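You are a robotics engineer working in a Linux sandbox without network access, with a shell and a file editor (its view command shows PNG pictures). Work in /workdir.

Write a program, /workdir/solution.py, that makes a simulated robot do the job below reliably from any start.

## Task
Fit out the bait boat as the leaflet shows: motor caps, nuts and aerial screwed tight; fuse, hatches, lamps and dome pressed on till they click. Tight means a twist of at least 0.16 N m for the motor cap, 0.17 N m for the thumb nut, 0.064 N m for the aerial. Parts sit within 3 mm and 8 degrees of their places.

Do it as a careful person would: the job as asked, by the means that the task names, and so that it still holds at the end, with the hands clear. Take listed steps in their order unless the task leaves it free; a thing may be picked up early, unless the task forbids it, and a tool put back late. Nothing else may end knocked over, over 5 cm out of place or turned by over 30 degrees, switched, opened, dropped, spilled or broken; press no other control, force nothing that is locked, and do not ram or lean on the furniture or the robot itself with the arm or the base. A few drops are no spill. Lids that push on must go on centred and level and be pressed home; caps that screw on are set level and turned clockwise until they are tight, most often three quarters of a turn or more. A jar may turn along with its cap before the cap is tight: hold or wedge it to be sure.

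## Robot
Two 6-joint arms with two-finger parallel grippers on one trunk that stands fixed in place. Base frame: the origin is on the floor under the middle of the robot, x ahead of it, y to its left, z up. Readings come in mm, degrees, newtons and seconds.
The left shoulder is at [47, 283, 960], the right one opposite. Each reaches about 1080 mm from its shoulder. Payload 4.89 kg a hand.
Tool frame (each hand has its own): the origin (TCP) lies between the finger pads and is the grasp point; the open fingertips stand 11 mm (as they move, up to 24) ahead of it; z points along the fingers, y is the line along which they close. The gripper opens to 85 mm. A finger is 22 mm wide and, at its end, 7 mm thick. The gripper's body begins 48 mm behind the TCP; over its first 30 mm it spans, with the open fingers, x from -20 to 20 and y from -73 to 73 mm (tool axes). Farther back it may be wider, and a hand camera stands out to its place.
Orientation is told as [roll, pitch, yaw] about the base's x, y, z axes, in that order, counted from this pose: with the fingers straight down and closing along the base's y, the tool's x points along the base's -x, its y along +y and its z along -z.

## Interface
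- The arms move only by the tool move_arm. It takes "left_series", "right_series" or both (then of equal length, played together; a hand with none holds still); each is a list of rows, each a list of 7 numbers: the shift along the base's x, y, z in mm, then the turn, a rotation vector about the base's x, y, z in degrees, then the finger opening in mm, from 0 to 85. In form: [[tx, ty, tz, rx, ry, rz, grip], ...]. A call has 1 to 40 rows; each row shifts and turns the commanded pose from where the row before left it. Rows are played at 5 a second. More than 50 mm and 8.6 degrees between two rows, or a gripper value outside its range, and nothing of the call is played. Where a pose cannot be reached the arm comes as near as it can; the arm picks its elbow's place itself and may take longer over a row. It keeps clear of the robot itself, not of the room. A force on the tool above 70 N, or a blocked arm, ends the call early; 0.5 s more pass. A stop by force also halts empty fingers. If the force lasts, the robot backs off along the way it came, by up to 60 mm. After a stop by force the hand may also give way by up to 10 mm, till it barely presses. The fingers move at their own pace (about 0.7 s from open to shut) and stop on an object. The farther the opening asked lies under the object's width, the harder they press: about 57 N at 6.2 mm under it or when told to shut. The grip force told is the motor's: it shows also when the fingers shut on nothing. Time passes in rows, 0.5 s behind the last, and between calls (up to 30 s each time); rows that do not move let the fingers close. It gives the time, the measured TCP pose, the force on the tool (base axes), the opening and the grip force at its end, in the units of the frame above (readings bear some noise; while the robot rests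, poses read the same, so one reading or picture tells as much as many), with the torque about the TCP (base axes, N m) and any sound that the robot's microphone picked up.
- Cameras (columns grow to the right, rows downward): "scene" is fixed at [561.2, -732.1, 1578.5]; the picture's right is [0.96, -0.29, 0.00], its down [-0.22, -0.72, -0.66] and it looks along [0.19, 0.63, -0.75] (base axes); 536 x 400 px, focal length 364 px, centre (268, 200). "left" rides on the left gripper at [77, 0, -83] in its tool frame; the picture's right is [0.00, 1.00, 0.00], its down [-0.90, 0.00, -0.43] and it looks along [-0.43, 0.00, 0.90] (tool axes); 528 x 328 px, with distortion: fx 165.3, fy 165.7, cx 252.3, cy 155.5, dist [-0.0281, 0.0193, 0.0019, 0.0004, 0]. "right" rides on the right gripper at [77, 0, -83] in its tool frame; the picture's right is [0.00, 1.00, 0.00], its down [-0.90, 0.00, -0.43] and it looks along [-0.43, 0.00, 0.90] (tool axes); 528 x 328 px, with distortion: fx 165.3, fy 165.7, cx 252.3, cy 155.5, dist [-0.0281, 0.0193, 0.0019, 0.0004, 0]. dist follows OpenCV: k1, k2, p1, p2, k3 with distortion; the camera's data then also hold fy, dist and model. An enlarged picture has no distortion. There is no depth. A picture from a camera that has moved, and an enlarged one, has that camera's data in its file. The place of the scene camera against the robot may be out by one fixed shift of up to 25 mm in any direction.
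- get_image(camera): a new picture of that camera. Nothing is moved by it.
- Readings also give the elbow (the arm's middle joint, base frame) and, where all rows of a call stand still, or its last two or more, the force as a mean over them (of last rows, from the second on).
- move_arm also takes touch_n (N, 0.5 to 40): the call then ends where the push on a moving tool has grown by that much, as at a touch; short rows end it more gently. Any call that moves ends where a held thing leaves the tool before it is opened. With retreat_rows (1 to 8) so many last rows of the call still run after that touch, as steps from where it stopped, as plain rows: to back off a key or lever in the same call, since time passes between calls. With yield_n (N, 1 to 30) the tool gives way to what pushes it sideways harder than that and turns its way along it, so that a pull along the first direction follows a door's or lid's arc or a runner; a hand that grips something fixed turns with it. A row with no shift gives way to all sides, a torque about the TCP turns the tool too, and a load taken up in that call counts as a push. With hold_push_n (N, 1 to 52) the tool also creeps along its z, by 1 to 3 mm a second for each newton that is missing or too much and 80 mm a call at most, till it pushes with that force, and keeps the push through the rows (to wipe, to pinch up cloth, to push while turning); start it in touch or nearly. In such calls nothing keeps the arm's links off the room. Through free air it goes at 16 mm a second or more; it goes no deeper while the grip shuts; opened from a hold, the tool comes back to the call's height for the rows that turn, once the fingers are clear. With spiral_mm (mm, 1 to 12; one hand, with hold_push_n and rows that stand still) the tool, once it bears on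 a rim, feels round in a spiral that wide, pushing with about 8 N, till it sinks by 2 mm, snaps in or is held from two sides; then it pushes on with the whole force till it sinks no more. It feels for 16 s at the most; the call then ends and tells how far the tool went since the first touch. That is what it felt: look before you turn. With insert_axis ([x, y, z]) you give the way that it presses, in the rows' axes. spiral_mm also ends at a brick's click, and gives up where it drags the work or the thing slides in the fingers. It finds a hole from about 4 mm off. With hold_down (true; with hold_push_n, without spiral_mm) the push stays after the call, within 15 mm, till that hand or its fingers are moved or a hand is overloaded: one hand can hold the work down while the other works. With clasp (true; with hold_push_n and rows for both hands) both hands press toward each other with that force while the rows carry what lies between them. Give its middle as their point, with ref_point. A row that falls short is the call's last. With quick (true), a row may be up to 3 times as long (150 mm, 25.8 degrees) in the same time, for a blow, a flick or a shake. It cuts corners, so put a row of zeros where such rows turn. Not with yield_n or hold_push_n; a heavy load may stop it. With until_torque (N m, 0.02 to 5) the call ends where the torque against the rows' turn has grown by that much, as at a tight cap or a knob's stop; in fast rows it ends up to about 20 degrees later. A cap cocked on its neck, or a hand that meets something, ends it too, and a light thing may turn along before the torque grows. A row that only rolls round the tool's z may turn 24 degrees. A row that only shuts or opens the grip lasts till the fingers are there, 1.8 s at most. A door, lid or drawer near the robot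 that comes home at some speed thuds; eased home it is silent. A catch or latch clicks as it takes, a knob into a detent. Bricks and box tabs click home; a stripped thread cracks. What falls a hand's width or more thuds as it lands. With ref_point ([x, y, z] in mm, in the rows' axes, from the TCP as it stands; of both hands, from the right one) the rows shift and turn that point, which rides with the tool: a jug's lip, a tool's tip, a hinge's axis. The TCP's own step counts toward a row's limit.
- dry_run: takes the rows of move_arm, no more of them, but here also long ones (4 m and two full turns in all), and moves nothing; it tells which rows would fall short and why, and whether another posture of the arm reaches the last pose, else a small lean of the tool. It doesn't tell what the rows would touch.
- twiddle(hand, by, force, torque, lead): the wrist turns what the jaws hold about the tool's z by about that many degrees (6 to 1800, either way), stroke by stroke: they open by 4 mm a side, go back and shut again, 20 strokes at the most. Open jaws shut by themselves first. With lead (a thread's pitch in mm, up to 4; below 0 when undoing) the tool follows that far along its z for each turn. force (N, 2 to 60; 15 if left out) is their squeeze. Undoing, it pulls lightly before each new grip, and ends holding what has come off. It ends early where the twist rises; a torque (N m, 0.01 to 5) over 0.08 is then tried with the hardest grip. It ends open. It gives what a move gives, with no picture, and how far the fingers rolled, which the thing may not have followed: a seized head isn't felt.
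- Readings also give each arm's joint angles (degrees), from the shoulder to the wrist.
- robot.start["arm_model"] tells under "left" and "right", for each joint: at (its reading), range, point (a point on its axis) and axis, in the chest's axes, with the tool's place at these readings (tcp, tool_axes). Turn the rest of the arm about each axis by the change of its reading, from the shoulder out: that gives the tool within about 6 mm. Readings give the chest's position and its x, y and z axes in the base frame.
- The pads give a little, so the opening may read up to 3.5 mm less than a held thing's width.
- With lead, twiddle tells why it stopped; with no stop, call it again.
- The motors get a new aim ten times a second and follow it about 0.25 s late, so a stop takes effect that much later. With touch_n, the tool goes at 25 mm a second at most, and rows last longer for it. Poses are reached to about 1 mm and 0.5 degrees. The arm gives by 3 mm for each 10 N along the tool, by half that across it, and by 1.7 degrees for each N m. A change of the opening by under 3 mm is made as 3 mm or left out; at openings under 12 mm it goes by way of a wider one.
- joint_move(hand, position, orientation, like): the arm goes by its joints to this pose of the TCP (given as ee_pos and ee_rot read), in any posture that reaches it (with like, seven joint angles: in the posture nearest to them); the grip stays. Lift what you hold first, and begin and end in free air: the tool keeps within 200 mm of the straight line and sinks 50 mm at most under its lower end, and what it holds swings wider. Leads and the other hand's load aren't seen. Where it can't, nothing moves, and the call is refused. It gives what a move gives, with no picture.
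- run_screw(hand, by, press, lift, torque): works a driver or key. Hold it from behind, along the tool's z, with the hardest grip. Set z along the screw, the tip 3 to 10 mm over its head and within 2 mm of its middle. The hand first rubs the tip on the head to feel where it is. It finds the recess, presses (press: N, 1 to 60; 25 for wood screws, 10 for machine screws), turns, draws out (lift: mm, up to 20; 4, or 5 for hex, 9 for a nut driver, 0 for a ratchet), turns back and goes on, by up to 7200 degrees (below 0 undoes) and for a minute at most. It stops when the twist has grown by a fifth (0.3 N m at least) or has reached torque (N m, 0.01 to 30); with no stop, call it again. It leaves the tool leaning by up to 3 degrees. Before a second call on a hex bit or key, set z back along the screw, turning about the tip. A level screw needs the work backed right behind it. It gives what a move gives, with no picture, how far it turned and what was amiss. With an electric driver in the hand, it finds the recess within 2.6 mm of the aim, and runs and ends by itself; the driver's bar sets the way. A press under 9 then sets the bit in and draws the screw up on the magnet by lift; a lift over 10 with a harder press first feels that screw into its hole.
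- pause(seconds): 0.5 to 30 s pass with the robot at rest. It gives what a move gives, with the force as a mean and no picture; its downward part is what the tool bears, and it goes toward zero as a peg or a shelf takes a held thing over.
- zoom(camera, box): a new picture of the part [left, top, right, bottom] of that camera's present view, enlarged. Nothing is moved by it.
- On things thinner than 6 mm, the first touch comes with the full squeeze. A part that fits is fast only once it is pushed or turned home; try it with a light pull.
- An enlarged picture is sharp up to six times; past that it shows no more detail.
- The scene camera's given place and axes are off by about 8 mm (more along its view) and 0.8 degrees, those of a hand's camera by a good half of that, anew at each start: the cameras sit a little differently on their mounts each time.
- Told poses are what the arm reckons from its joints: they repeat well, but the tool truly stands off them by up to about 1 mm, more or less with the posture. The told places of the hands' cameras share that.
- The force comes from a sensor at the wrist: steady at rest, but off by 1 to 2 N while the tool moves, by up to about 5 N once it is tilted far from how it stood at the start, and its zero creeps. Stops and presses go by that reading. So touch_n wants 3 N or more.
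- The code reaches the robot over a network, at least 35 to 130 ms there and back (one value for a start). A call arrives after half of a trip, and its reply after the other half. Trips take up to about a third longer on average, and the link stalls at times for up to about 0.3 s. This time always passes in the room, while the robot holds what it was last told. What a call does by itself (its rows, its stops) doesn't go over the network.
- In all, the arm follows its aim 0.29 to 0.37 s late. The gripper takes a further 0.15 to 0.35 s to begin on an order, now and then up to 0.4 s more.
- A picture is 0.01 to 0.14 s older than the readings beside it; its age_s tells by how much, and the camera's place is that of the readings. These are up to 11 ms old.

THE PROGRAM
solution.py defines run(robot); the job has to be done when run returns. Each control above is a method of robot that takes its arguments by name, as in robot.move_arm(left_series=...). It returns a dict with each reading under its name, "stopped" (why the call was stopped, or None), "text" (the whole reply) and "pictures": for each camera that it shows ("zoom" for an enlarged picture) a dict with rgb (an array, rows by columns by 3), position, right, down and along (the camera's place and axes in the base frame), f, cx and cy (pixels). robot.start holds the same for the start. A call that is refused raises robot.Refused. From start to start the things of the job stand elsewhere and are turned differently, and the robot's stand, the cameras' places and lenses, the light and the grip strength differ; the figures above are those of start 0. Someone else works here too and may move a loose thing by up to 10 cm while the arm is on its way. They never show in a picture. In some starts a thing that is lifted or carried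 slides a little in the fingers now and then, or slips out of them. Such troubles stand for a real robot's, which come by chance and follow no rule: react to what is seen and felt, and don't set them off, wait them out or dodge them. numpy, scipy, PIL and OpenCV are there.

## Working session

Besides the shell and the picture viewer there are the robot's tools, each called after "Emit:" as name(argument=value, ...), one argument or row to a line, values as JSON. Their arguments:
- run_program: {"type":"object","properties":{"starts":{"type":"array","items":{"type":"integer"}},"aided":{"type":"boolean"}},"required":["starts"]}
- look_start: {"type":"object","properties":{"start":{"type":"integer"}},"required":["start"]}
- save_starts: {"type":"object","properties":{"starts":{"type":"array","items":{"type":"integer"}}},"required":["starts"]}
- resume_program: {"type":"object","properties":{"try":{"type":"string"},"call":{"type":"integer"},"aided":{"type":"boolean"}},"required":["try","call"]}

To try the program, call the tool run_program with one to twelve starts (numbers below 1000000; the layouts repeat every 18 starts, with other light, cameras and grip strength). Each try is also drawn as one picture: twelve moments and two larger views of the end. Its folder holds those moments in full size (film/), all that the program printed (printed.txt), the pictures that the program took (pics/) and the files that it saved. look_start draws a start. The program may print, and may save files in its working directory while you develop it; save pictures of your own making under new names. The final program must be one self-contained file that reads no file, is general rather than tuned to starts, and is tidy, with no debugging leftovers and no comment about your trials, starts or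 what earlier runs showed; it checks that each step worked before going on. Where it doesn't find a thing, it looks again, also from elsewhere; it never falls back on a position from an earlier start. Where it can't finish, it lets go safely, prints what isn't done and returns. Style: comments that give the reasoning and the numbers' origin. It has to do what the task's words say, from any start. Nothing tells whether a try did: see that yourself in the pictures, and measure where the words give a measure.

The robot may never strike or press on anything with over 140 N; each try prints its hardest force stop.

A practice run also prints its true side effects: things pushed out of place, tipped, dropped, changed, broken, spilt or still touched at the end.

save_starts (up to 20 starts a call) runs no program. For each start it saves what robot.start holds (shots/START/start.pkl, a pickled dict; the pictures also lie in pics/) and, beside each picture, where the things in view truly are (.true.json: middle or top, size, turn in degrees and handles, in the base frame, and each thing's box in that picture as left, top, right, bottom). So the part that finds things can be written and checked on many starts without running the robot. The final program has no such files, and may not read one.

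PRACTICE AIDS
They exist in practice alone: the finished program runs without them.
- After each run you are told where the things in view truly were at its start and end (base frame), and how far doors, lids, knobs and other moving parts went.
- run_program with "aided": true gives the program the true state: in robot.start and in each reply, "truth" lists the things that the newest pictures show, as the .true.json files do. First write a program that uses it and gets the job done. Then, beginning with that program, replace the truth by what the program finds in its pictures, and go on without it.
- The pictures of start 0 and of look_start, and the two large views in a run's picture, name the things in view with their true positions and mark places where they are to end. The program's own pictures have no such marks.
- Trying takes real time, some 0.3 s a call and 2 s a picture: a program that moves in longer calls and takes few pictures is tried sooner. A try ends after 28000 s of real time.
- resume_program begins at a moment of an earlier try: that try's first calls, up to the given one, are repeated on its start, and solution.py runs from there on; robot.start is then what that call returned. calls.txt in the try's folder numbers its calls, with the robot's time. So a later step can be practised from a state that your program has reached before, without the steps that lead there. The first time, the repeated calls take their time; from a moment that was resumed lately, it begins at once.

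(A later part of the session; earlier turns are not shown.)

```bash
cd /workdir && ls && wc -l src/*.py && cat src/e_plan.py
```

```text
__pycache__
base0.py
build.py
cal1.pkl
cal10.pkl
cal2.pkl
cal3.pkl
col10.pkl
dev.py
devhooks.py
e1.py
e2.py
e3.py
e4.py
e5.py
e6.py
e7.py
e8.py
ed.py
ex.py
found10.pkl
kin.py
layouts.pkl
lg.sh
mklay.py
mock.py
mock_15.txt
mock_8.txt
mocklog_15.txt
mocklog_8.txt
mockrun
mont.py
o1.txt
o2.txt
pairs.pkl
pics
runs
shots
soak1.txt
soak2.txt
solution.py
src
src_ctx4
src_ctx5
src_ctx7
src_ctx8
src_soak
start0
sv.py
t1.py
t10.py
t11.py
t12.py
t13.py
t14.py
t15.py
t16.py
t17.py
t18.py
t19.py
t2.py
t20.py
t21.py
t22.py
t23.py
t24.py
t25.py
t26.py
t3.py
t30.py
t31.py
t32.py
t33.py
t34.py
t4.py
t40.py
t41.py
t42.py
t43.py
t44.py
t45.py
t46.py
t47.py
t48.py
t49.py
t5.py
t50.py
t51.py
t52.py
t53.py
t54.py
t55.py
t56.py
t57.py
t58.py
t6.py
t7.py
t8.py
t9.py
v
   158 src/a_geom.py
   238 src/b_fit.py
   223 src/c_things.py
   323 src/d_find.py
   376 src/e_plan.py
   190 src/f_hand.py
   591 src/g_work.py
  2099 total


# ----------------------------------------------------------------------------------------------
# Planning: where the hand has room, how to take a part, and by which way it gets to its seat.
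# ----------------------------------------------------------------------------------------------
def widened(heights, cells):
    return cv2.dilate(heights, cv2.getStructuringElement(cv2.MORPH_ELLIPSE, (2 * cells + 1, 2 * cells + 1)))


class Relief:
    """The height of whatever stands on the bench, on a 2 mm grid."""

    CELL = 2.0

    def __init__(self, bench, but=None, snug=False):
        self.level, self.shunned = bench.level, bench.shunned
        self.corner = bench.hull.pose[:2, 3] - [600, 900]
        self.height = np.full((600, 900), bench.level, np.float32)
        for thing in bench.things:
            for solid in thing.kind.solids:
                if thing is not but and not solid.flat:
                    self.add(solid, thing.pose)
        # The same with everything 2, 4 and 10 mm wider: for the fingers, the rest of the hand, and travel.
        self.near, self.mid, self.wide = (widened(self.height, cells - snug) for cells in (1, 2, 5))
        # The lowest place for the arm's axes: its wrist and forearm are 39 mm in radius, 54 at the corners.
        coarse = np.max([self.height[i::3, j::3] for i in range(3) for j in range(3)], 0)
        ball = [widened(coarse, cells) + np.sqrt(57 ** 2 - (6 * cells - 9) ** 2) for cells in (3, 5, 7, 9)]
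        self.for_arm = np.max(ball, 0).repeat(3, 0).repeat(3, 1)

    def cells(self, points):
        cells = np.round((points[..., :2] - self.corner) / self.CELL).astype(int)
        return np.moveaxis(np.clip(cells, 0, np.array(self.height.shape) - 1), -1, 0)

    def add(self, solid, T):
        i, j = self.cells(apply(T, solid.points))
        window = np.s_[i.min():i.max() + 1, j.min():j.max() + 1]
        spots = np.moveaxis(np.mgrid[window], 0, -1) * self.CELL + self.corner
        planes = solid.planes @ inv(T)
        rise = np.where(np.abs(planes[:, 2]) < 1e-3, 1e-3, planes[:, 2])
        z = -(spots @ planes[:, :2].T + planes[:, 3]) / rise
        top, bottom = z[..., rise > 0].min(-1), z[..., rise < 0].max(-1)
        self.height[window] = np.maximum(self.height[window], np.where(top >= bottom, top, 0))

    def gap(self, points, heights):
        """The least height of the points over the relief, for each set of points."""
        i, j = self.cells(points)
        return (points[..., 2] - heights[i, j]).min(-1)

    def arm_gap(self, hand, tools):
        return self.gap(Posture(hand, tools).bones, self.for_arm)

    def room(self, hand, tools, opening):
        """By how much the hand could sink from these poses; fingers may come nearer to things than the rest."""
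        fingers, rest = hand_points(round(min(opening, 85)))
        return np.minimum.reduce([self.gap(carried(tools, fingers), self.near) - 0.4,
                                  self.gap(carried(tools, rest), self.mid) - 2,
                                  self.arm_gap(hand, tools) - 3])

    def headroom(self, hand, tools, points):
        """The room for travel, which stays 60 mm over the bench in case something was moved there unseen."""
        spots = carried(tools, points)
        return min(self.gap(spots, self.wide).min(), spots[..., 2].min() - self.level - 60,
                   self.arm_gap(hand, tools).min() - 10)

    def ease(self, hand, tools, width, stroke=0):
        """What it costs to hold that width at each tool pose and turn it by a stroke; infinite if it can't be."""
        cost = np.full(len(tools), np.inf)
        posture = Posture(hand, tools)
        can = posture.reaches(6)
        strokes = [(turn, width + 9) for turn in range(0, stroke + 1, 15) if stroke]
        for turn, opening in [(0, width + 5), (0, width), *strokes]:
            if can.any():
                turned = tools[can] @ rz(turn)
                can[can] = Posture(hand, turned).easy & (self.room(hand, turned, opening) >= 0)
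        if can.any():
            leaning = np.degrees(np.arccos(np.clip(-tools[can, 2, 2], -1, 1)))
            cost[can] = ((leaning / 25) ** 2 + leaning / 30 + np.maximum(30 - posture.spare[can], 0) / 20
                         + np.maximum(np.abs(posture.roll[can]) - 120, 0) / 100
                         + sum(price * (self.room(hand, tools[can], width + extra) < 0)
                               for extra, price in ((9, 3), (16, 0.7), (26, 0.3)))
                         + 0.7 * (self.gap(carried(tools[can], hand_points(round(width))[1]), self.wide) < 8))
        for name, T in self.shunned:
            same_way = (tools[:, :3, :3] * T[:3, :3]).sum((1, 2)) > 1 + 2 * np.cos(np.radians(20))
            cost += 4 * ((name == hand) & same_way & (np.linalg.norm(tools[:, :2, 3] - T[:2, 3], axis=1) < 50))
        return cost

    def widest(self, hand, tool, width, extras):
        """The first of these openings beyond the width for which the fingers have room at the pose, or None."""
        return next((width + extra for extra in extras if self.room(hand, tool[None], width + extra)[0] >= -1), None)


Bite = collections.namedtuple("Bite", "tool width cost")  # the tool's pose in the part's frame
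# pick is the tool's pose and target the part's; with no bite, the part is slid there.
Move = collections.namedtuple("Move", "cost hand bite pick target to_seat")


def footing(kind, T):
    """For a part that rests at T: its upward direction, and the lowest level that the pads may reach along it."""
    up = T[2, :3].round(3)
    return tuple(up), round((kind.points @ up).min() + 1.5, 1)


def seat_footing(kind):
    return (0, 0, 1), kind.floor


@functools.lru_cache(None)
def bites(kind, *footings):
    """The ways to take the part that suit all these footings: within 60 degrees of straight down, and as
    deep as they allow."""
    found = []
    ups = np.array([up for up, _ in footings], float)
    for (axis, middle, size), angle in itertools.product(kind.pinches, range(0, 360, 15)):
        closing, width = np.eye(3)[axis], size[axis]
        along = pose(turn=angle * closing)[:3, :3] @ np.eye(3)[axis - 1]
        across = np.cross(closing, along)
        if np.abs(ups @ closing).max() > 0.15 or (ups @ along).max() > -0.45:
            continue
        offsets = np.arange(-40, 40.1, 0.5) + across @ middle
        tips = offsets[:, None] * across + (closing @ middle) * closing
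        # The part may enter 34 mm between the pads; a thin rod goes on between the links.
        within = np.abs(kind.skin @ across - offsets[:, None]) < 21
        depths = np.where(within, kind.skin @ along, np.inf).min(1) + (34 if width > 12 else 74)
        for up, (_, floor) in zip(ups, footings):
            corner = 11 * abs(across @ up) + (width / 2 + 7) * abs(closing @ up)
            depths = np.minimum(depths, (tips @ up - corner - floor) / -(along @ up))
        steps = [[0] if k == axis else (np.arange(round(size[k])) + 0.5) - round(size[k]) / 2 for k in range(3)]
        face = np.array(list(itertools.product(*steps))) + middle  # one point to the square millimetre
        behind = depths[:, None] - face @ along
        # A pad is 22 by 37 mm, but it holds only with what lies 1.5 mm inside its rounded rim.
        under = (np.abs(face @ across - offsets[:, None]) < 9.5) & (behind > 1.5) & (behind < 35.5)
        area = under.sum(1)
        centres = under @ face / np.maximum(area, 1)[:, None]
        lever = np.linalg.norm(np.cross(centres - middle, ups[-1]), axis=1)
        hold = np.minimum(np.sqrt(area), 16) - 0.3 * lever - 0.05 * np.abs(centres @ across - offsets)
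        k = hold.argmax()
        if np.sqrt(area[k]) > 3.5:
            tool = pose(tips[k] + (depths[k] - fingertip(width)) * along)
            tool[:3, :3] = np.c_[across, closing, along]
            found += [Bite(tool @ rz(turn), width, 0.4 * max(10 - hold[k], 0)) for turn in (0, 180)]
    return found


@functools.lru_cache(None)
def rough_bites(kind, rest_footing, draw):
    """Grips from all sides, leaning any way and off the middle, for a part that lies too close to something
    or too far off.  The pads aren't square to it, so they only serve to move it to a better spot.

    Draw 0 is a regular set.  Further draws are scattered round it, and take the part nearer to its top.
    """
    up, floor = np.array(rest_footing[0]), rest_footing[1]
    flat = np.linalg.svd([up])[2]
    level = pose()
    level[:3, :3] = np.c_[flat[1], np.cross(unit(up), flat[1]), unit(up)]
    _, middle, size = kind.pinches[0]
    leans = [(0, 0), *itertools.product((10, 20, 28, 36), range(0, 360, 30))]
    wishes = np.array([(*leaning, turn, offset, 0.0) for leaning in leans
                       for turn in range(0, 360, 15) for offset in (0, -7, 7)])
    if draw:
        higher = max(np.abs(up) @ size / 2 - 6, 0)
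        wishes += np.random.default_rng(draw).uniform((-6, -15, -7, -2, 0), (8, 15, 7, 2, higher), wishes.shape)
    found = []
    for by, toward, turn, offset, higher in wishes:
        tool = shifted(level @ rz(toward) @ ry(by) @ rz(turn - toward) @ FINGERS_DOWN, middle + higher * up)
        x, y, z = apply(inv(tool), kind.skin).T
        between = y[(np.abs(x - offset) < 21) & (z < 8)]
        width = np.ceil(np.ptp(between) / 3) * 3
        if width < 72:
            # The tips go 4 mm past that point; where the floor forbids it, they must at least come level with it.
            tip = fingertip(width)
            tool = tool @ pose((offset, (between.min() + between.max()) / 2, 4 - tip))
            corners = apply(tool, [(x, side * (width / 2 + 7), tip) for x in (-11, 11) for side in (-1, 1)])
            short = max(floor - 0.5 - (corners @ up).min(), 0) / -(tool[:3, 2] @ up)
            askew = min(abs(width - size[axis]) for axis, _, size in kind.pinches)
            cost = 5 + askew / 3 + abs(offset) / 7 + short / 2 + higher / 8 + 8 * abs(tool[:3, 1] @ up)
            if short < 4.5:
                found.append(Bite(tool @ pose((0, 0, -short)), width, cost))
    return found


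SLIDING_DEPTH = 2.5  # aimed that far into a thing's top, the springy arm bears on it with about 5 N


@functools.lru_cache(None)
def fingertip_poses():
    """Poses of the shut fingers, leaning any way, with the lowest part of their rounded tips on the origin."""
    leans = [(0, 0), *itertools.product(range(12, 45, 4), range(0, 360, 15))]
    tools = np.array([rz(toward) @ ry(by) @ rz(turn - toward) @ FINGERS_DOWN
                      for by, toward in leans for turn in range(0, 360, 15)])
    corners = carried(tools, np.array([(x, y, fingertip(0) - 2) for x in (-7, 7) for y in (-6, 6)]))
    nearness = np.exp(-corners[..., 2:])
    tools[:, :3, 3] = -(nearness * corners).sum(1) / nearness.sum(1)
    return tools


class Planner:
    """Chooses the hand and the grip that take one thing to its seat."""

    def __init__(self, bench, thing, seat):
        self.bench, self.thing, self.kind = bench, thing, thing.kind
        self.relief = Relief(bench, but=thing)
        self.seats = bench.hull.pose @ seat @ self.kind.spins
        self.as_it_lies, self.footing = shifted(thing.pose, -thing.pose[:3, 3]), footing(self.kind, thing.pose)

    def alike(self, T):
        """A round part that stands on an end can be taken from any side."""
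        return T @ self.kind.spins if self.kind.is_round and abs(T[2, 2]) > 0.9 else T[None]

    def at_seat(self, hand, bite):
        """The cost of each turn of the seat.  The camera should be inboard, where it sees much of the hull."""
        tools = self.seats @ bite.tool
        upright = bite.tool[2, 2] < -0.99
        cost = self.relief.ease(hand, tools, bite.width, 60 if self.kind.tight and upright else 0)
        eyes = (tools @ CAMERA_IN_TOOL)[:, :2, 3]
        return (cost + np.linalg.norm(eyes - self.bench.hull.pose[:2, 3], axis=1) / 300
                + (2 if self.kind.tight and not upright else 0))

    def pickings(self, target_footing):
        """Each way to take the thing that also suits that footing."""
        for hand, bite in itertools.product(SIDE, bites(self.kind, self.footing, target_footing)):
            tools = self.alike(self.thing.pose) @ bite.tool
            cost = self.relief.ease(hand, tools, bite.width) + bite.cost
            if np.isfinite(cost.min()):
                yield Move(cost.min(), hand, bite, tools[cost.argmin()], None, False)

    def rough_pickings(self, draw):
        """The few easiest rough ones.  After the first draw they need only just fit, since the hand comes
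        down ready to stop at a touch."""
        relief, found = Relief(self.bench, but=self.thing, snug=draw > 0), []
        choice = sorted(rough_bites(self.kind, self.footing, draw), key=lambda bite: bite.width)
        for width, group in itertools.groupby(choice, lambda bite: bite.width):
            group = list(group)
            tools = self.thing.pose @ np.array([bite.tool for bite in group])
            for hand in SIDE:
                cost = relief.ease(hand, tools, width) + [bite.cost for bite in group]
                found += [Move(cost[k], hand, group[k], tools[k], None, False)
                          for k in np.argsort(cost)[:3] if np.isfinite(cost[k])]
        return sorted(found, key=first)[:8]

    def direct(self):
        for move in self.pickings(seat_footing(self.kind)):
            cost = move.cost + self.at_seat(move.hand, move.bite)
            if np.isfinite(cost.min()):
                yield move._replace(cost=cost.min(), target=self.seats[cost.argmin()], to_seat=True)

    def free(self, poses, margin):
        """Which of the poses on the bench leave that margin round the thing.  All between things is bench."""
        edges = ConvexHull(self.bench.extent).equations
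        points = carried(poses.reshape(-1, 4, 4), self.kind.skin)
        points[..., 2] = self.bench.level
        return ((self.relief.gap(points, widened(self.relief.height, margin // 2)) > -1)
                & ((points[..., :2] @ edges[:, :2].T + edges[:, 2]).max((1, 2)) < 0)).reshape(poses.shape[:-2])

    def by_bench(self, rest, pickings, margin=14):
        """For each picking, the best spot on the bench from which either hand can take the part on to its seat."""
        if not pickings:
            return
        spots = self.bench.hull.pose[:2, 3] + [(x, y) for x in (-190, -165, -140, -90, -30, 30, 90, 150)
                                               for y in range(-420, 421, 35)]
        poses = np.array([[self.kind.resting(rest, spot, self.bench.level, turn) for turn in range(0, 360, 30)]
                          for spot in spots])
        free = self.free(poses, margin)
        if not free.any():
            return
        lying, rest_footing = poses[free], footing(self.kind, rest)
        onward = np.full(len(lying), np.inf)
        for hand, bite in itertools.product(SIDE, bites(self.kind, rest_footing, seat_footing(self.kind))):
            seat_cost = self.at_seat(hand, bite).min() + bite.cost
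            if seat_cost < onward.max():
                onward = np.minimum(onward, self.relief.ease(hand, lying @ bite.tool, bite.width) + seat_cost)
        cost = np.full(free.shape, np.inf)
        cost[free] = onward
        if len(self.alike(rest)) > 1:
            cost[:] = cost.min(1, keepdims=True)
        # With no way on from anywhere, a spot near the seat is at least a step toward it.
        onward = np.minimum(cost[free], 30) + np.linalg.norm(lying[:, :3, 3] - self.seats[0, :3, 3], axis=1) / 500
        for move in pickings:
            cost = move.cost + self.relief.ease(move.hand, lying @ move.bite.tool, move.bite.width) + onward + 3
            if np.isfinite(cost.min()):
                yield move._replace(cost=cost.min(), target=lying[cost.argmin()])

    def slides(self):
        """Straight ways on which the shut fingertips can draw the thing by its top to where the pads can take it."""
        kind, relief = self.kind, Relief(self.bench, but=self.thing, snug=True)
        points = apply(self.thing.pose, kind.points)
        height = points[:, 2].max() - self.bench.level
        if height > 1.2 * np.ptp(points[:, :2], axis=0).min():  # it would topple
            return
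        shifts = np.array([[rz(a) @ pose((far, 0, 0)) @ rz(-a) for far in range(0, 301, 15)] for a in range(0, 360, 10)])
        lying = shifts @ self.thing.pose
        free = self.free(lying, 6).cumprod(1) > 0
        ends = np.array([self.alike(T) for T in lying[free]]).reshape(-1, 4, 4)
        onward = np.full(free.shape, np.inf)
        for hand, bite in itertools.product(SIDE, bites(kind, self.footing)) if free.any() else ():
            cost = self.relief.ease(hand, ends @ bite.tool, bite.width).reshape(free.sum(), -1).min(1) + bite.cost
            onward[free] = np.minimum(onward[free], cost)
        onward = np.maximum(onward[:, 1:], onward[:, :-1])  # it may fall a little short
        tools = shifted(fingertip_poses(), (*self.thing.middle[:2], self.bench.level + height - SLIDING_DEPTH))
        for hand in SIDE:
            at_start = relief.ease(hand, tools, 0)
            for tool in tools[np.argsort(at_start)[:min(np.isfinite(at_start).sum(), 20)]]:
                cost = np.full(free.shape, np.inf)
                cost[free] = relief.ease(hand, shifts[free] @ tool, 0)
                cost = np.maximum.accumulate(cost, 1)[:, 1:] + onward + np.arange(onward.shape[1]) / 5
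                if np.isfinite(cost.min()):
                    yield Move(cost.min(), hand, None, tool, lying[:, 1:][cost == cost.min()][0], False)

    def best(self, at_work):
        """The easiest move, or None.  It is a little easier to go on with the hand that is at work."""
        def rating(move):
            return move.cost + (move.hand != at_work)

        moves = list(self.direct())
        for rest in self.kind.rests:
            if abs(rest[2, 2] + 1) > 0.1 and min(map(rating, moves), default=np.inf) > 17:
                moves += self.by_bench(rest, list(self.pickings(footing(self.kind, rest))))
        for draw in range(5):
            if not moves or (draw == 0 and min(map(rating, moves)) > 22):
                moves += self.by_bench(self.as_it_lies, self.rough_pickings(draw))
        return min(moves or self.slides(), key=rating, default=None)


def way_out(bench, thing, seat, steps_before):
    """A move to a roomy spot, if the parts of those steps would leave hardly any grip on the thing."""
    def planner_among(things):
        later = copy.copy(bench)
        later.things = things + [Thing(kind, bench.hull.pose @ pose(at)) for kind, at in steps_before]
        return Planner(later, thing, seat)

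    now = Planner(bench, thing, seat)
    then = planner_among([other for other in bench.things if other.seat is not None or other.kind not in KIT])
    if any(then.pickings(now.footing)):
        return None
    pickings, left = list(now.pickings(now.footing)) + now.rough_pickings(0), then.rough_pickings(0)
    if len(left) >= np.clip(len(pickings), 1, 5):
        return None
    moves = list(planner_among(bench.things).by_bench(now.as_it_lies, pickings, margin=28))
    return min(moves or now.slides(), key=first, default=None)


def screw_grip(bench, thing, at_work):
    """The upright grip on a part on its thread that allows the longest stroke: (cost, hand, tool, width, stroke)."""
    relief, kind = Relief(bench, but=thing), thing.kind
    bite = min(bites(kind, seat_footing(kind)), key=lambda bite: bite.tool[2, 2])
    tools = thing.pose @ kind.spins @ bite.tool
    grips = []
    for hand, stroke in itertools.product(SIDE, range(30, 166, 15)):
        cost = relief.ease(hand, tools, bite.width, stroke) + 600 / stroke + 2 * (hand != at_work)
        grips.append((cost.min(), hand, tools[cost.argmin()], bite.width, stroke))
    return min(grips, key=first)


def pressing_pose(bench, hand, point, other_point=None):
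    """The cost and the pose of shut fingers on a point, upright if the arm is long enough, and with the
    camera turned away from the point where the other hand presses."""
    leans = [UPRIGHT] + [rz(a) @ ry(by) @ rz(-a) for by in (8, 16, 24) for a in range(0, 360, 45)]
    tools = np.array([pose(point) @ leaning @ rz(turn) @ FINGERS_DOWN @ pose((0, 0, -fingertip(0)))
                      for leaning in leans for turn in range(0, 360, 30)])
    cost = Relief(bench).ease(hand, shifted(tools, 8 * UP), 0)
    if other_point is not None:
        cost += tools[:, :3, 0] @ unit(other_point - point) / 4
    return cost.min(), tools[cost.argmin()]


def viewpoint(hand, target, distance, yaw, slant=5, lowest=0):
    """A tool pose in reach, no lower than that, from which the camera has the target ahead of the fingers."""
    wishes = list(itertools.product(range(-180, 180, 15), range(-30, 36, 5)))
    tools = []
    for turn, tilt in wishes:
        axes = rz(yaw + turn) @ ry(9.5 - tilt) @ FINGERS_DOWN
        sight = (axes @ ry(-9.5))[:3, 2]  # through the middle of the picture's part above the fingers
        tools.append(shifted(axes, target - distance * sight - (axes @ CAMERA_IN_TOOL)[:3, 3]))
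    tools = np.array(tools)
    cost = np.array([abs(turn) / 40 + ((tilt - slant) / 12) ** 2 for turn, tilt in wishes])
    cost[~Posture(hand, tools).reaches(8) | (tools[:, 2, 3] < lowest)] = np.inf
    return tools[cost.argmin()] if np.isfinite(cost.min()) else None
```

```bash
cd /workdir && cat t58.py && cat t57.py && cat build.py
```

```text
from dev import *
import time
L=pickle.load(open('layouts.pkl','rb'))
rng=np.random.default_rng(0)
for trial in range(10):
    B=Bench(L[0][0][1]@pose((*rng.normal(0,1.5,2),0),(0,0,rng.normal(0,.5)))); B.things+=[Thing(KINDS[n],shifted(T,(*rng.normal(0,2,2),0))) for n,T in L[0][1:]]; B.search([],False)
    d=B.loose(DOME)[0]; t0=time.time()
    P=Planner(B,d,pose(STEPS[-1][1]))
    ms=sorted(P.slides(),key=first)
    print(trial,len(ms),round(time.time()-t0,1),d.middle,[ (round(m.cost,1),m.hand,round(lean(-m.pick[:3,2])),(m.target-d.pose)[:2,3].round()) for m in ms[:2]])
from dev import *
import time
L=pickle.load(open('layouts.pkl','rb'))
print([(n,T[:2,3].round().tolist()) for n,T in L[0]])
for nfit in (0,2,4,8,19):
    B=Bench(L[0][0][1]); B.things+=[Thing(KINDS[n],T.copy()) for n,T in L[0][1:]]; B.search([],False)
    for kind,at in STEPS[:nfit]:
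        t=B.loose(kind)[0]; t.seat=pose(at); t.pose=B.hull.pose@t.seat
    d=B.loose(DOME)[0]; t0=time.time()
    P=Planner(B,d,pose(STEPS[-1][1]))
    ms=sorted(P.slides(),key=first)
    print(nfit,len(ms),round(time.time()-t0,1))
    for m in ms[:6]:
        Q=Posture(m.hand,m.pick[None])
        print('  ',round(m.cost,1),m.hand,'lean',round(lean(-m.pick[:3,2])),'toward',round(heading(-m.pick[:3,2])),'to',(m.target-d.pose)[:2,3],'spare',Q.spare,'room',P.relief.room(m.hand,m.pick[None],0),P.relief.arm_gap(m.hand,m.pick[None]))
"""python3 build.py final | dev [subsets-dict]"""
import glob,sys
src=''.join(open(f).read() for f in sorted(glob.glob('/workdir/src/*.py')))
if sys.argv[1]=='final':
    src=''.join(l for l in src.splitlines(True) if not l.rstrip().endswith('#D'))
else:
    src+='\n\nSUBSETS = '+(sys.argv[2] if len(sys.argv)>2 else '{}')+'\nRAMP = '+(sys.argv[3] if len(sys.argv)>3 else 'False')+'\n'+open('/workdir/devhooks.py').read()
compile(src,'solution.py','exec')
open('/workdir/solution.py','w').write(src)
print(len(src.splitlines()),'lines')
```

```bash
cd /workdir && cat src/g_work.py
```

```text
# ----------------------------------------------------------------------------------------------
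# Getting about and looking.  One arm works at a time; the other waits beside the robot.
# ----------------------------------------------------------------------------------------------
FIRST_LOOK = np.array([760.0, 0.0, 830.0])  # straight ahead, a deck's height over a usual bench
# Views for the left hand, mirrored for the right: (target from the hull's middle, distance, yaw, slant).
# The hull is seen from three sides, which tells the camera's errors from the hull's own place.
HULL_VIEWS = [((0, 0, 0), 360, -80, 20), ((0, 0, 0), 360, -165, -10), ((0, 0, 0), 360, 70, 15)]
BENCH_VIEWS = [((-110, 330, -DECK_HEIGHT), 410, 0, 5), ((150, 330, -DECK_HEIGHT), 410, -165, 5)]


class Lookout:
    def __init__(self, robot):
        self.hands = {name: Hand(robot, name) for name in SIDE}
        self.hand = self.hands["left"]
        self.bench = Bench(pose(FIRST_LOOK))
        self.carried = None
        self.goal = self.hand.aim  # of the last travel
        self.sought = list(KIT)  # the kinds that no search has failed to find yet
        self.lowest = FIRST_LOOK[2] + 200  # over the leaflet's stand, while its place is unknown

    def use(self, name):
        if name != self.hand.name:
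            self.travel(self.hand.park)
            self.hand = self.hands[name]
        return self.hand

    def raised(self, goal, relief, room=12):
        """The goal, raised till the hand has that much room under it."""
        hand = self.hand
        for _ in range(5):
            short = room - relief.headroom(hand.name, goal[None], hand.points)
            if short <= 0:
                break
            goal = drawn_in(hand.name, shifted(goal, (short + 1) * UP)[None])[0]
        return goal

    def travel(self, goal):
        """Straight up, across at the lowest height that clears everything, and straight down."""
        hand, relief, points = self.hand, Relief(self.bench, but=self.carried), self.hand.points
        ends, self.goal = (hand.aim, goal), goal
        for height in max(T[2, 3] for T in ends) + np.arange(0, 400, 15):
            up, over = (shifted(T, (height - T[2, 3]) * UP) for T in ends)
            if relief.headroom(hand.name, np.array(hand.line(up, up) + hand.line(up, over, 15, 4)), points) > 10:
                break
        else:
            raise Trouble("there is no free way for the arm")
        way = []
        for A, B in ((hand.aim, up), (up, over), (over, goal)):
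            if np.abs(B - A).max() > 0.01:
                way += hand.line(A, B)
                way.append(way[-1])  # a row at rest, lest the lagging arm cut the corner
        if not hand.play(way):
            raise Trouble(f"the arm was stopped on its way ({hand.reply['stopped']})")

    def view(self, target, distance, yaw, slant):
        """A picture of the target from about there, or None if that is out of reach."""
        tool = viewpoint(self.hand.name, target, distance, yaw, slant, self.lowest)
        if tool is not None:
            self.travel(self.raised(tool, Relief(self.bench)))
            view = self.hand.picture(AHEAD)
            return view if view.wood is not None else None

    def views(self, wishes):
        side = SIDE[self.hand.name]
        taken = [self.view(self.bench.hull.pose[:3, 3] + (x, side * y, z), distance, side * yaw, slant)
                 for (x, y, z), distance, yaw, slant in wishes]
        return [view for view in taken if view]

    def find_hull(self):
        for name, x, y in [("left", 0, 0), ("left", 0, 300), ("right", 0, -300), ("right", 100, 0)]:
            self.use(name)
            view = self.view(FIRST_LOOK + (x, y, 0), 380, -80 * SIDE[name], 15)
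            score, T = guess_hull(view, FIRST_LOOK + (x, y, 0), FIRST_LOOK[2]) if view else (0, None)
            note("hull guess", round(score, 2), T if T is None else T[:3, 3])  #D
            if score > 0.4:
                self.bench.move_hull(T)
                return view
        raise Trouble("the hull is nowhere to be seen")

    def calibrate(self, views, pads):
        """Find how the camera really sits on the hand, together with the hull's pose."""
        hand, hull = self.hand, self.bench.hull.pose

        def scene(x):
            mount, T = pose(x[:3], x[3:6]), hull @ pose(x[6:9], (0, 0, x[9]))
            return [(view, HULL.solids, inv(view.told @ mount) @ T, ()) for view in views]

        def with_pads(x):
            tool = inv(pads.told @ pose(x[:3], x[3:6])) @ pads.tool
            return scene(x) + [(pads, fingers_as_seen(pads.opening), tool, ())]

        spread = np.array([5, 5, 8, 0.7, 0.7, 0.7, 8, 8, 2, 4])  # the mount's tolerances, then the guess's
        chance, best, share = np.random.default_rng(0), np.zeros(10), 0
        for attempt in range(12):
            x, good = fit(scene, spread, best + chance.normal(0, 0.7 * spread) * (attempt > 0),
                          (14, 10, 7, 5, 3, 2, 2))
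            if good > share:
                best, share = x, good
            if share > 0.88:
                break
        if share < 0.7:
            raise Trouble("the hull's outline doesn't fit the pictures")
        x, _ = fit(with_pads, spread, best, (6, 4, 3, 2, 2))
        note("calibrated", hand.name, attempt, round(share, 2), best, x)  #D
        hand.mount = pose(x[:3], x[3:6])
        self.bench.move_hull(hull @ pose(x[6:9], (0, 0, x[9])))
        self.bench.level = self.bench.hull.pose[2, 3] - DECK_HEIGHT
        for view in views:
            hand.place_camera(view)

    def survey(self):
        for self.hand in reversed(self.hands.values()):
            self.hand.rise(max(self.lowest + 40 - self.hand.aim[2, 3], 0))
            if self.hand.name != "left":
                self.travel(self.hand.park)
        self.find_hull()
        bench, views = self.bench, []
        for name in sorted(SIDE, key=lambda name: name != self.hand.name):
            hand = self.use(name)
            own = self.views(BENCH_VIEWS[:1])
            pads = hand.picture(AT_PADS)
            own += self.views(HULL_VIEWS + BENCH_VIEWS[1:])
            self.calibrate(own, pads)
            views += own
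        guess = guess_leaflet(views, bench.hull.pose, bench.level)
        bench.things.append(Thing(LEAFLET, bench.settle(views, LEAFLET, guess, (10, 10, 0, 0, 0, 3), method=fit)[0]))
        self.lowest = bench.level + 90
        bench.search(views, fallen=False)
        self.look_for(KIT, bench.hull.pose[:3, 3], fallen=False)

    def look_for(self, kinds, near, fallen, turn=0):
        """Look from place to place, the nearest first, till none of these kinds is missing."""
        bench = self.bench
        hull = bench.hull.pose[:3, 3] * (1, 1, 0) + bench.level * UP
        spots = [hull + (x, y, 0) for x in (-170, 170) for y in (-470, -160, 160, 470)]
        spots.sort(key=lambda spot: np.linalg.norm(spot - near) + 400 * (spot[1] * SIDE[self.hand.name] < 0))
        for spot in ([near * (1, 1, 0) + bench.level * UP] if fallen else []) + spots:
            if not any(bench.missing(kind) for kind in kinds):
                return
            note("looking for", [kind.name for kind in kinds if bench.missing(kind)], "at", spot)  #D
            if abs(spot[1]) > 250:
                self.use("left" if spot[1] > 0 else "right")
            view = self.view(spot, 330, turn + (0 if spot[0] < hull[0] else 180), 8)
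            if view:
                bench.review(view)
                bench.search([view], fallen)
        self.sought = [kind for kind in self.sought if not bench.missing(kind)]

    def look_at(self, thing, tool):
        """Open the hand over the tool pose, or near there where the camera has a free view from above."""
        hand, relief = self.hand, Relief(self.bench)
        hand.asked = 85

        def choices():
            yield shifted(tool, 65 * UP)
            for turn in (0, 60, -60, 120, -120, 180):
                yield viewpoint(hand.name, thing.middle, 190, heading(-tool[:3, 0]) + turn, 15)

        best = (np.inf, hand.aim)
        for look in choices():
            if look is not None and Posture(hand.name, look[None]).reaches(0)[0]:
                look = self.raised(look, relief)
                eye = (look @ CAMERA_IN_TOOL)[:3, 3]
                flaw = 1 - self.bench.unhidden(eye, thing) + (lean(unit(eye - thing.middle)) > 42)
                best = min(best, (flaw, look), key=first)
                if flaw < 0.1:
                    break
        self.travel(best[1])
        return hand.picture(hand.box_round(apply(thing.pose, thing.kind.points), 45))

    def locate_hull(self, views):
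        if not self.bench.locate_hull(views):
            raise Trouble("the hull isn't where it was seen")


# ----------------------------------------------------------------------------------------------
# Fitting the parts.
# ----------------------------------------------------------------------------------------------
TIPPING = 130  # a hard push ahead of this X is too far beyond the front chock, and lifts the stern
STERN = (-137, 0, 0)  # bare deck between the aft stud and the white lamp's post


class Fitter(Lookout):
    dropped = False  # whether the present step's part has fallen

    def fit_part(self, steps):
        """The first of these steps of the leaflet.  After any trouble it goes on from what is seen then."""
        kind, seat = steps[0][0], pose(steps[0][1])
        thing, troubled = None, False
        self.bench.shunned, self.dropped = [], False
        for attempt in range(14):
            try:
                if troubled:
                    self.recover(seat)
                    troubled = False
                if kind in (MOTOR, BATTERY) and thing is None and attempt < 3:
                    self.clear_the_sides(steps)
                if thing is None or thing.seat is None:
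                    thing, move = self.choose(kind, seat)
                    self.make(move, thing, seat)
                if thing.seat is not None:
                    return self.fasten(thing)
            except Trouble as trouble:
                print(f"{kind.name}: {trouble}")
                note("TROUBLE", kind.name, trouble)  #D
                self.bench.shunned.append((self.hand.name, self.goal))
                troubled = True
        raise Impasse(f"the {kind.name} could not be fitted")

    def make(self, move, thing, seat):
        if move.bite is None:
            self.slide(thing, move)
        elif not self.pick(thing, move, seat):
            thing.seat, thing.fast = seat, thing.kind.clicks
        elif move.to_seat:
            self.place(thing, inv(self.bench.hull.pose) @ move.target)
        else:
            self.set_down(move.target)

    def clear_the_sides(self, steps):
        """Motor caps and hatches raise the hull's sides, so what they would hem in is moved away first."""
        for k, (kind, at) in enumerate(steps):
            for thing in self.bench.loose(kind):
                for _ in range(3):
                    if thing not in self.bench.things or not (move := way_out(self.bench, thing, pose(at), steps[:k])):
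                        break
                    note("WAY OUT", kind.name, move.hand, round(move.cost, 1), "slide" * (move.bite is None), thing.middle, move.target[:3, 3])  #D
                    self.make(move, thing, pose(at))

    def choose(self, kind, seat):
        bench = self.bench
        for turn in (0, 60, -60):
            if not bench.loose(kind):
                self.look_for([kind], bench.hull.pose[:3, 3], True, turn)
        if not bench.loose(kind):
            raise Impasse(f"the {kind.name} is nowhere to be seen")
        # One that was set on this seat, but badly, is in the way of any other.
        things = [thing for thing in bench.loose(kind) if self.is_at(thing, seat, 40)] or bench.loose(kind)
        moves = [(thing, Planner(bench, thing, seat).best(self.hand.name)) for thing in things]
        moves = [(thing, move) for thing, move in moves if move]
        if not moves:
            view = self.view(things[0].middle, 260, 75 * len(bench.shunned), 8)
            if view:
                bench.review(view, things[0])
            raise Trouble("no grip reaches it")
        thing, move = min(moves, key=lambda pair: pair[1].cost + (pair[1].hand != self.hand.name))
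        note("MOVE", kind.name, move.hand, "cost", round(move.cost, 1), "to seat" if move.to_seat else "to bench",  #D
             "lean", round(lean(-move.pick[:3, 2])), move.bite and round(lean(-(move.target @ move.bite.tool)[:3, 2])), thing.middle)  #D
        return thing, move

    def is_at(self, thing, seat, within):
        return np.linalg.norm(apply(self.bench.hull.pose @ seat, thing.kind.middle) - thing.middle) < within

    def recover(self, seat):
        """Get the fingers free and clear, and find again whatever is lost."""
        hand, bench, thing = self.hand, self.bench, self.carried
        try:
            if hand.load:
                self.set_down(thing.pose)
        except Trouble:
            if hand.load:
                raise
        near, fell, self.carried = hand.pose[:3, 3], self.carried is not None, None
        if fell:
            bench.forget(thing, hand.pose @ hand.held)
            self.dropped = True
        hand.grip(hand.opening + 6)
        if near[2] < bench.level + 260:
            hand.rise(50)
        if not bench.hull_seen:
            view = self.find_hull()
            bench.locate_hull([view], (10, 10, 1, 0.3, 0.3, 3))
            bench.review(view)
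        home = shifted(bench.hull.pose @ seat, thing.kind.proud * UP) if fell else None
        if fell and np.linalg.norm(near[:2] - home[:2, 3]) < 60:  # it may have fallen onto its seat
            views = [view for yaw in (-90, 0) if (view := self.view(home[:3, 3], 240, yaw * SIDE[hand.name], 15))]
            T, share = bench.settle(views, thing.kind, home, (2, 2, 3, 4, 4, 0 if thing.kind.is_round else 3))
            note("on its seat?", (T - home)[:3, 3], round(share, 2))  #D
            if share > 0.75:
                bench.things.append(Thing(thing.kind, shifted(home, (T - home)[:3, 3])))
        self.look_for(self.sought, near, fallen=True)

    def come_down(self, tool, width, thing):
        """Lower the open fingers round the thing, as wide as there is room for, ready to stop at a touch."""
        hand = self.hand
        opening = (Relief(self.bench, but=thing).widest(hand.name, tool, width, (24, 16, 9, 5))
                   or Relief(self.bench, but=thing, snug=True).widest(hand.name, tool, width, [5]))
        if opening is None:
            raise Trouble("the fingers have no room there")
        hand.grip(opening)
        over = self.raised(tool, Relief(self.bench))
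        self.travel(over)
        hand.feel_down(tool, over[2, 3] - tool[2, 3], 0, 6)
        if hand.height_over(tool) > 3:
            raise Trouble("the fingers met something on their way down")
        hand.aim = hand.pose
        hand.play([tool])
        note("came down", (hand.pose - tool)[:3, 3], opening, hand.reading("force"), hand.reply["stopped"])  #D

    def approach(self, thing, move):
        """Look at the thing from close by.  Returns the move's tool pose, corrected by what is seen."""
        self.use(move.hand)
        before = thing.pose
        self.bench.review(self.look_at(thing, move.pick), thing)
        if thing not in self.bench.things:
            raise Trouble("it isn't where it was seen")
        note("seen", thing.middle, (thing.pose - before)[:3, 3], turn_between(before, thing.pose)[2].round(1))  #D
        return thing.pose @ inv(before) @ move.pick

    def slide(self, thing, move):
        """Draw the thing along under the shut fingertips, which hold better on it than it does on the bench."""
        tool, hand = self.approach(thing, move), self.hand
        if Relief(self.bench, but=thing, snug=True).room(hand.name, tool[None], 0)[0] < -3:
            raise Trouble("the fingers have no room there")
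        if not -5.5 < self.touch_down(shifted(tool, SLIDING_DEPTH * UP)) < 4:
            raise Trouble("the fingertips didn't come onto its top")
        start, way = shifted(hand.pose, -SLIDING_DEPTH * UP), (move.target - thing.pose)[:3, 3]
        hand.play([start] * 2)
        note("bearing", hand.pose[:3, 3], hand.reading("force"))  #D
        hand.go(shifted(start, way), 8, touch_n=18)
        note("slid", hand.pose[:3, 3], hand.reading("force"), hand.reply["stopped"])  #D
        thing.pose = shifted(thing.pose, (hand.pose - start)[:3, 3] * (1, 1, 0))
        hand.rise(45)
        self.approach(thing, move._replace(pick=shifted(hand.aim, -45 * UP)))

    def pick(self, thing, move, seat):
        """Take the thing.  Returns False if it stands on the seat and withstands a light pull."""
        self.come_down(self.approach(thing, move), move.bite.width, thing)
        hand = self.hand
        hand.grip(0)
        note("gripped", hand.opening, "for", move.bite.width, hand.reading("force"))  #D
        if not -4.5 < hand.opening - move.bite.width < 2.5 + 3 * (move.bite.cost >= 5):
            hand.grip(max(hand.opening, move.bite.width) + 9)
            raise Trouble("the fingers didn't close on it as they should")
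        self.carried = thing
        hand.load, hand.width = thing.kind, hand.opening
        # The pads square and centre it, but along them it stays where it lay.
        missed = (inv(hand.pose) @ thing.pose - inv(move.bite.tool))[:3, 3]
        hand.taken = hand.held = shifted(inv(move.bite.tool), missed * (1, 0, 1))
        if (thing.kind.clicks or thing.kind.tight) and self.is_at(thing, seat, 8):
            if not hand.go(shifted(hand.aim, 12 * UP), 3, touch_n=8):
                hand.push(2)
                self.release()
                return False
        return True

    def gauge_load(self, views):
        """Measure how the part lies in the fingers.  Mostly it is where it was taken, but it may have slid
        along the pads or turned between them."""
        hand = self.hand
        middle = apply(hand.taken, hand.load.middle)

        def scene(x):
            held = nudged(hand.taken, middle, x)
            return [(view, hand.load.solids, inv(view.camera) @ view.tool @ held, view.in_the_way[:1])
                    for view in views]

        best, share = None, -1
        for spread in [(0.7, 0.6, 0.7, 0.4, 0.7, 0.4), (3, 0.6, 4, 1, 5, 1), (9, 0.6, 7, 1, 12, 1)]:
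            x, good = seek(scene, spread)
            note("load", x, round(good, 2))  #D
            if good > share + 0.09:
                best, share = x, max(good, 0.5)
            if share > 0.82:
                break
        hand.held = nudged(hand.taken, middle, best)
        for view in views:
            hand.place_camera(view)

    def look_at_load(self, target):
        """A wide picture, and a close one of the load's end near the camera with the place where it is to go."""
        hand = self.hand
        ahead = apply(hand.held, hand.load.points)[:, 0]
        near_end = hand.load.points[ahead > ahead.max() - 110]
        box = hand.box_round(np.vstack([apply(hand.pose @ hand.held, near_end), apply(target, near_end)]), 25)
        views = [hand.picture(WIDE), hand.picture(box)]
        self.gauge_load(views)
        return views

    def carry_over(self, target, clear):
        """Bring the load over the target pose, that far above the highest thing that it has to pass."""
        hand, relief = self.hand, Relief(self.bench, but=self.carried)
        entry = max(-relief.gap(apply(target, hand.load.skin), relief.mid), 0)
        self.travel(drawn_in(hand.name, shifted(target @ inv(hand.held), (entry + clear) * UP)[None])[0])
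        return entry

    def set_down(self, target):
        hand, thing = self.hand, self.carried
        entry = self.carry_over(target, 30)
        self.look_at_load(target)
        goal = target @ inv(hand.held)
        hand.feel_down(goal, entry + 15, -6, 5)
        note("set down", (hand.pose - goal)[:3, 3], hand.reply["stopped"])  #D
        thing.pose = target
        self.release()

    def release(self):
        hand = self.hand
        opening = Relief(self.bench, but=self.carried).widest(hand.name, shifted(hand.pose, 3 * UP), hand.width, [9])
        hand.load = self.carried = None
        hand.grip(opening or hand.width + 5)
        hand.rise(45)

    def place(self, thing, seat):
        """Put the load on its seat, which is given in the hull's frame, and press on it if it clicks."""
        hand, bench, kind = self.hand, self.bench, thing.kind
        # Caught on a post or a coaming it stands 2.5 mm too high at least; on a well's rim, far more.
        # Beside its thread it comes down too far.
        lowest, highest = kind.proud - 4 if kind.tight else -6, kind.proud + 2.5 if kind.proud else 6
        for attempt in range(3):
            entry = self.carry_over(bench.hull.pose @ seat, 22)
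            if not bench.locate_hull(self.look_at_load(bench.hull.pose @ seat)):  # the hand may hide the deck
                self.locate_hull(self.views(HULL_VIEWS[:1]))
                self.carry_over(bench.hull.pose @ seat, 22)
            goal = bench.hull.pose @ seat @ inv(hand.held)
            if not Posture(hand.name, goal[None]).spare[0] > 0.5:
                raise Trouble("its seat is out of reach with this grip")
            hand.go(shifted(goal, (entry + 8) * UP), 8)
            hand.clicked = False
            hand.feel_down(goal, entry + 6, -8, 9)
            note("touched", (hand.pose - goal)[:3, 3], turn_between(goal, hand.pose), "entry", round(entry, 1),  #D
                 hand.reading("force"), bool(hand.reply["stopped"]))  #D
            if hand.height_over(goal) > kind.proud + 1.5:  # a push lets it slide off a chamfer
                hand.push(14)
                note("nudged", (hand.pose - goal)[:3, 3], hand.reading("force"))  #D
                if attempt and hand.height_over(goal) > highest:  # a last resort, as it may drag the hull
                    hand.push(12, spiral_mm=3)
                    note("spiral", (hand.pose - goal)[:3, 3], hand.remarks)  #D
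                hand.push(2)
            if lowest < hand.height_over(goal) <= highest:
                break
        else:
            if self.dropped and hand.height_over(goal) > 12:  # then it must have landed the other way up
                over = pose(kind.middle) @ UPSIDE_DOWN @ pose(-kind.middle)
                thing.pose, hand.taken, hand.held = thing.pose @ over, hand.taken @ over, hand.held @ over
            raise Trouble("it doesn't go onto its seat")
        if kind.clicks and seat[0, 3] < TIPPING:  # a leaning hand also pushes sideways, and would shift the hull
            hand.press_till_click([16] if lean(-goal[:3, 2]) > 20 else [18, 34, 50])
        thing.seat, thing.pose = seat, bench.hull.pose @ seat
        thing.fast, thing.turned = kind.clicks and hand.clicked, 0.0
        self.release()

    def inspect(self, thing, proud):
        """See that the part stands on its seat, that far over its home.  In doubt, look from a second side
        too, and at last feel for its top."""
        hand, bench, kind = self.hand, self.bench, thing.kind
        views = []
        for turn in (0, 100):
            roll = Posture(hand.name, hand.aim[None]).roll[0]
            views.append(self.look_at(thing, hand.aim @ rz(np.copysign(turn, roll))))
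            self.locate_hull(views)
            home = shifted(bench.hull.pose @ thing.seat, proud * UP)
            T, share = bench.settle(views, kind, home, (1.5, 1.5, 2, 2, 2, 0 if kind.is_round else 1.5), thing)
            off = apply(T, kind.middle) - apply(home, kind.middle)
            note("on seat", kind.name, off, turn_between(home, T), round(share, 2))  #D
            if share > 0.55 and np.hypot(*off[:2]) < 2.8 and off[2] < 2.5 and np.linalg.norm(turn_between(home, T)) < 6:
                return
        height = self.touch_down(self.best_press(apply(home, kind.top)))
        self.hand.rise(30)
        if abs(height) > 2.2:
            thing.seat, thing.pose, thing.fast = None, T, False
            if share < 0.55:
                bench.forget(thing)
            raise Trouble("it doesn't sit on its seat as it should")

    def fasten(self, thing):
        kind = thing.kind
        if thing.fast:
            return
        self.inspect(thing, max(kind.proud - kind.lead * thing.turned / 360, 0))
        if kind.clicks:
            thing.fast = self.press_on_top(thing)
        elif kind.tight:
            thing.fast = self.screw(thing)
        else:
            return
        if not thing.fast:
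            thing.seat = None
            raise Trouble("it doesn't click" if kind.clicks else "it doesn't come tight")

    def best_press(self, point):
        """Take the hand that reaches the point best.  Returns its pose with the shut fingers on the point."""
        choices = {name: pressing_pose(self.bench, name, point) for name in SIDE}
        hand = self.use(min(SIDE, key=lambda name: choices[name][0] + (name != self.hand.name)))
        return choices[hand.name][1]

    def touch_down(self, tool):
        """Come down with shut fingers.  Returns how far over the tool pose they touched."""
        hand = self.hand
        hand.grip(0)
        over = self.raised(tool, Relief(self.bench), 20)
        self.travel(over)
        hand.feel_down(tool, over[2, 3] - tool[2, 3], -8, 5)
        note("touch down", hand.name, (hand.pose - tool)[:3, 3], round(lean(-tool[:3, 2])), hand.reading("force"))  #D
        return hand.height_over(tool)

    def press_at(self, tool):
        hand = self.hand
        hand.clicked = False
        if abs(self.touch_down(tool)) < 6:
            hand.press_till_click([20, 32, 44, 52, 52])
        hand.rise(30)
        return hand.clicked

    def press_on_top(self, thing):
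        """Press the part home with shut fingers; at the bow, the other hand holds the stern down meanwhile.
        Returns whether it clicked."""
        bench = self.bench
        top, stern = apply(thing.pose, thing.kind.top) + thing.kind.proud * UP, apply(bench.hull.pose, STERN)
        if thing.seat[0, 3] < TIPPING:
            return self.press_at(self.best_press(top))
        holder, presser = (self.hands[name] for name in sorted(SIDE, key=lambda name: SIDE[name] * (top - stern)[1]))
        press = pressing_pose(bench, presser.name, top, stern)[1]
        if self.hand is presser:
            self.travel(self.raised(press, Relief(bench), 40))
        try:
            self.hand = holder
            if abs(self.touch_down(pressing_pose(bench, holder.name, stern, top)[1])) < 6:
                holder.push(30, hold_down=True)
            note("holding", holder.pose[:3, 3], holder.reading("force"))  #D
            self.hand = presser
            return self.press_at(press)
        finally:
            self.hand = holder
            if holder.reading("force")[2] > 10:
                holder.push(2)
            holder.rise(30)
            self.use(presser.name)

    def screw(self, thing):
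        """Run the part down in quick strokes, then tighten it slowly.  Returns whether it came tight."""
        kind, bench = thing.kind, self.bench
        cost, name, tool, width, stroke = screw_grip(bench, thing, self.hand.name)
        note("screw grip", name, stroke, round(cost, 1), heading(tool[:3, 1]).round())  #D
        if not np.isfinite(cost):
            raise Trouble("no hand has room to turn it")
        if name != self.hand.name:
            before = bench.hull.pose
            self.use(name)
            self.locate_hull([self.look_at(thing, tool)])
            tool = bench.hull.pose @ inv(before) @ tool
        hand, thread = self.hand, 360 * kind.proud / kind.lead
        self.come_down(tool, width, thing)
        unloaded, tight = hand.reading("force"), False
        for _ in range(int((1.5 * thread + 720) / stroke)):
            hand.roll_back(tool, width, shut=True)
            f0, t0 = hand.reading("force") - unloaded, hand.reading("torque")  #D
            if abs(hand.opening - width) > 3:
                raise Trouble("the fingers didn't close on it as they should")
            free = hand.play(hand.rolls(hand.aim, stroke), until_torque=0.03 + 0.4 * kind.tight)
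            thing.turned += hand.rolled_from(tool)
            note("stroke", round(thing.turned), hand.opening, (hand.pose - tool)[:3, 3], f0, hand.reading("force") - unloaded, t0[2], hand.reading("torque"), hand.remarks)  #D
            # A side force shows that the tool is off the thread's axis; the arm gives 0.15 mm for each newton.
            tool = shifted(tool, (hand.reading("force") - unloaded) * (0.1, 0.1, 0))
            if not free or thing.turned > 1.1 * thread:
                hand.roll_back(tool, width, shut=False)
                tight = hand.tighten(min(stroke, 60), 1.7 * kind.tight, kind.lead)
                if tight:
                    break
        hand.grip(width + 9)
        hand.rise(45)
        if tight and thing.turned < 0.6 * thread:
            self.inspect(thing, -0.5)
        return tight

    def withdraw(self):
        """Set down what is still held on whatever is under it, and take the hand clear."""
        hand = self.hand
        with contextlib.suppress(Trouble):
            if hand.load:
                hand.feel_down(hand.pose, 0, -300, 5)
                self.release()
        with contextlib.suppress(Trouble):
            self.travel(hand.park)


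def run(robot):
    fitter = Fitter(robot)
    left = list(STEPS)
    left = dev_steps(robot, left)  #D
    try:
        fitter.survey()
        note("survey", [(thing.kind.name, thing.middle.round().tolist()) for thing in fitter.bench.things])  #D
        while left:
            fitter.fit_part(left)
            left.pop(0)
    except (Trouble, Impasse) as reason:
        print(f"Stopped: {reason}.  Not fitted: {', '.join(kind.name for kind, _ in left)}.")
    fitter.withdraw()
```

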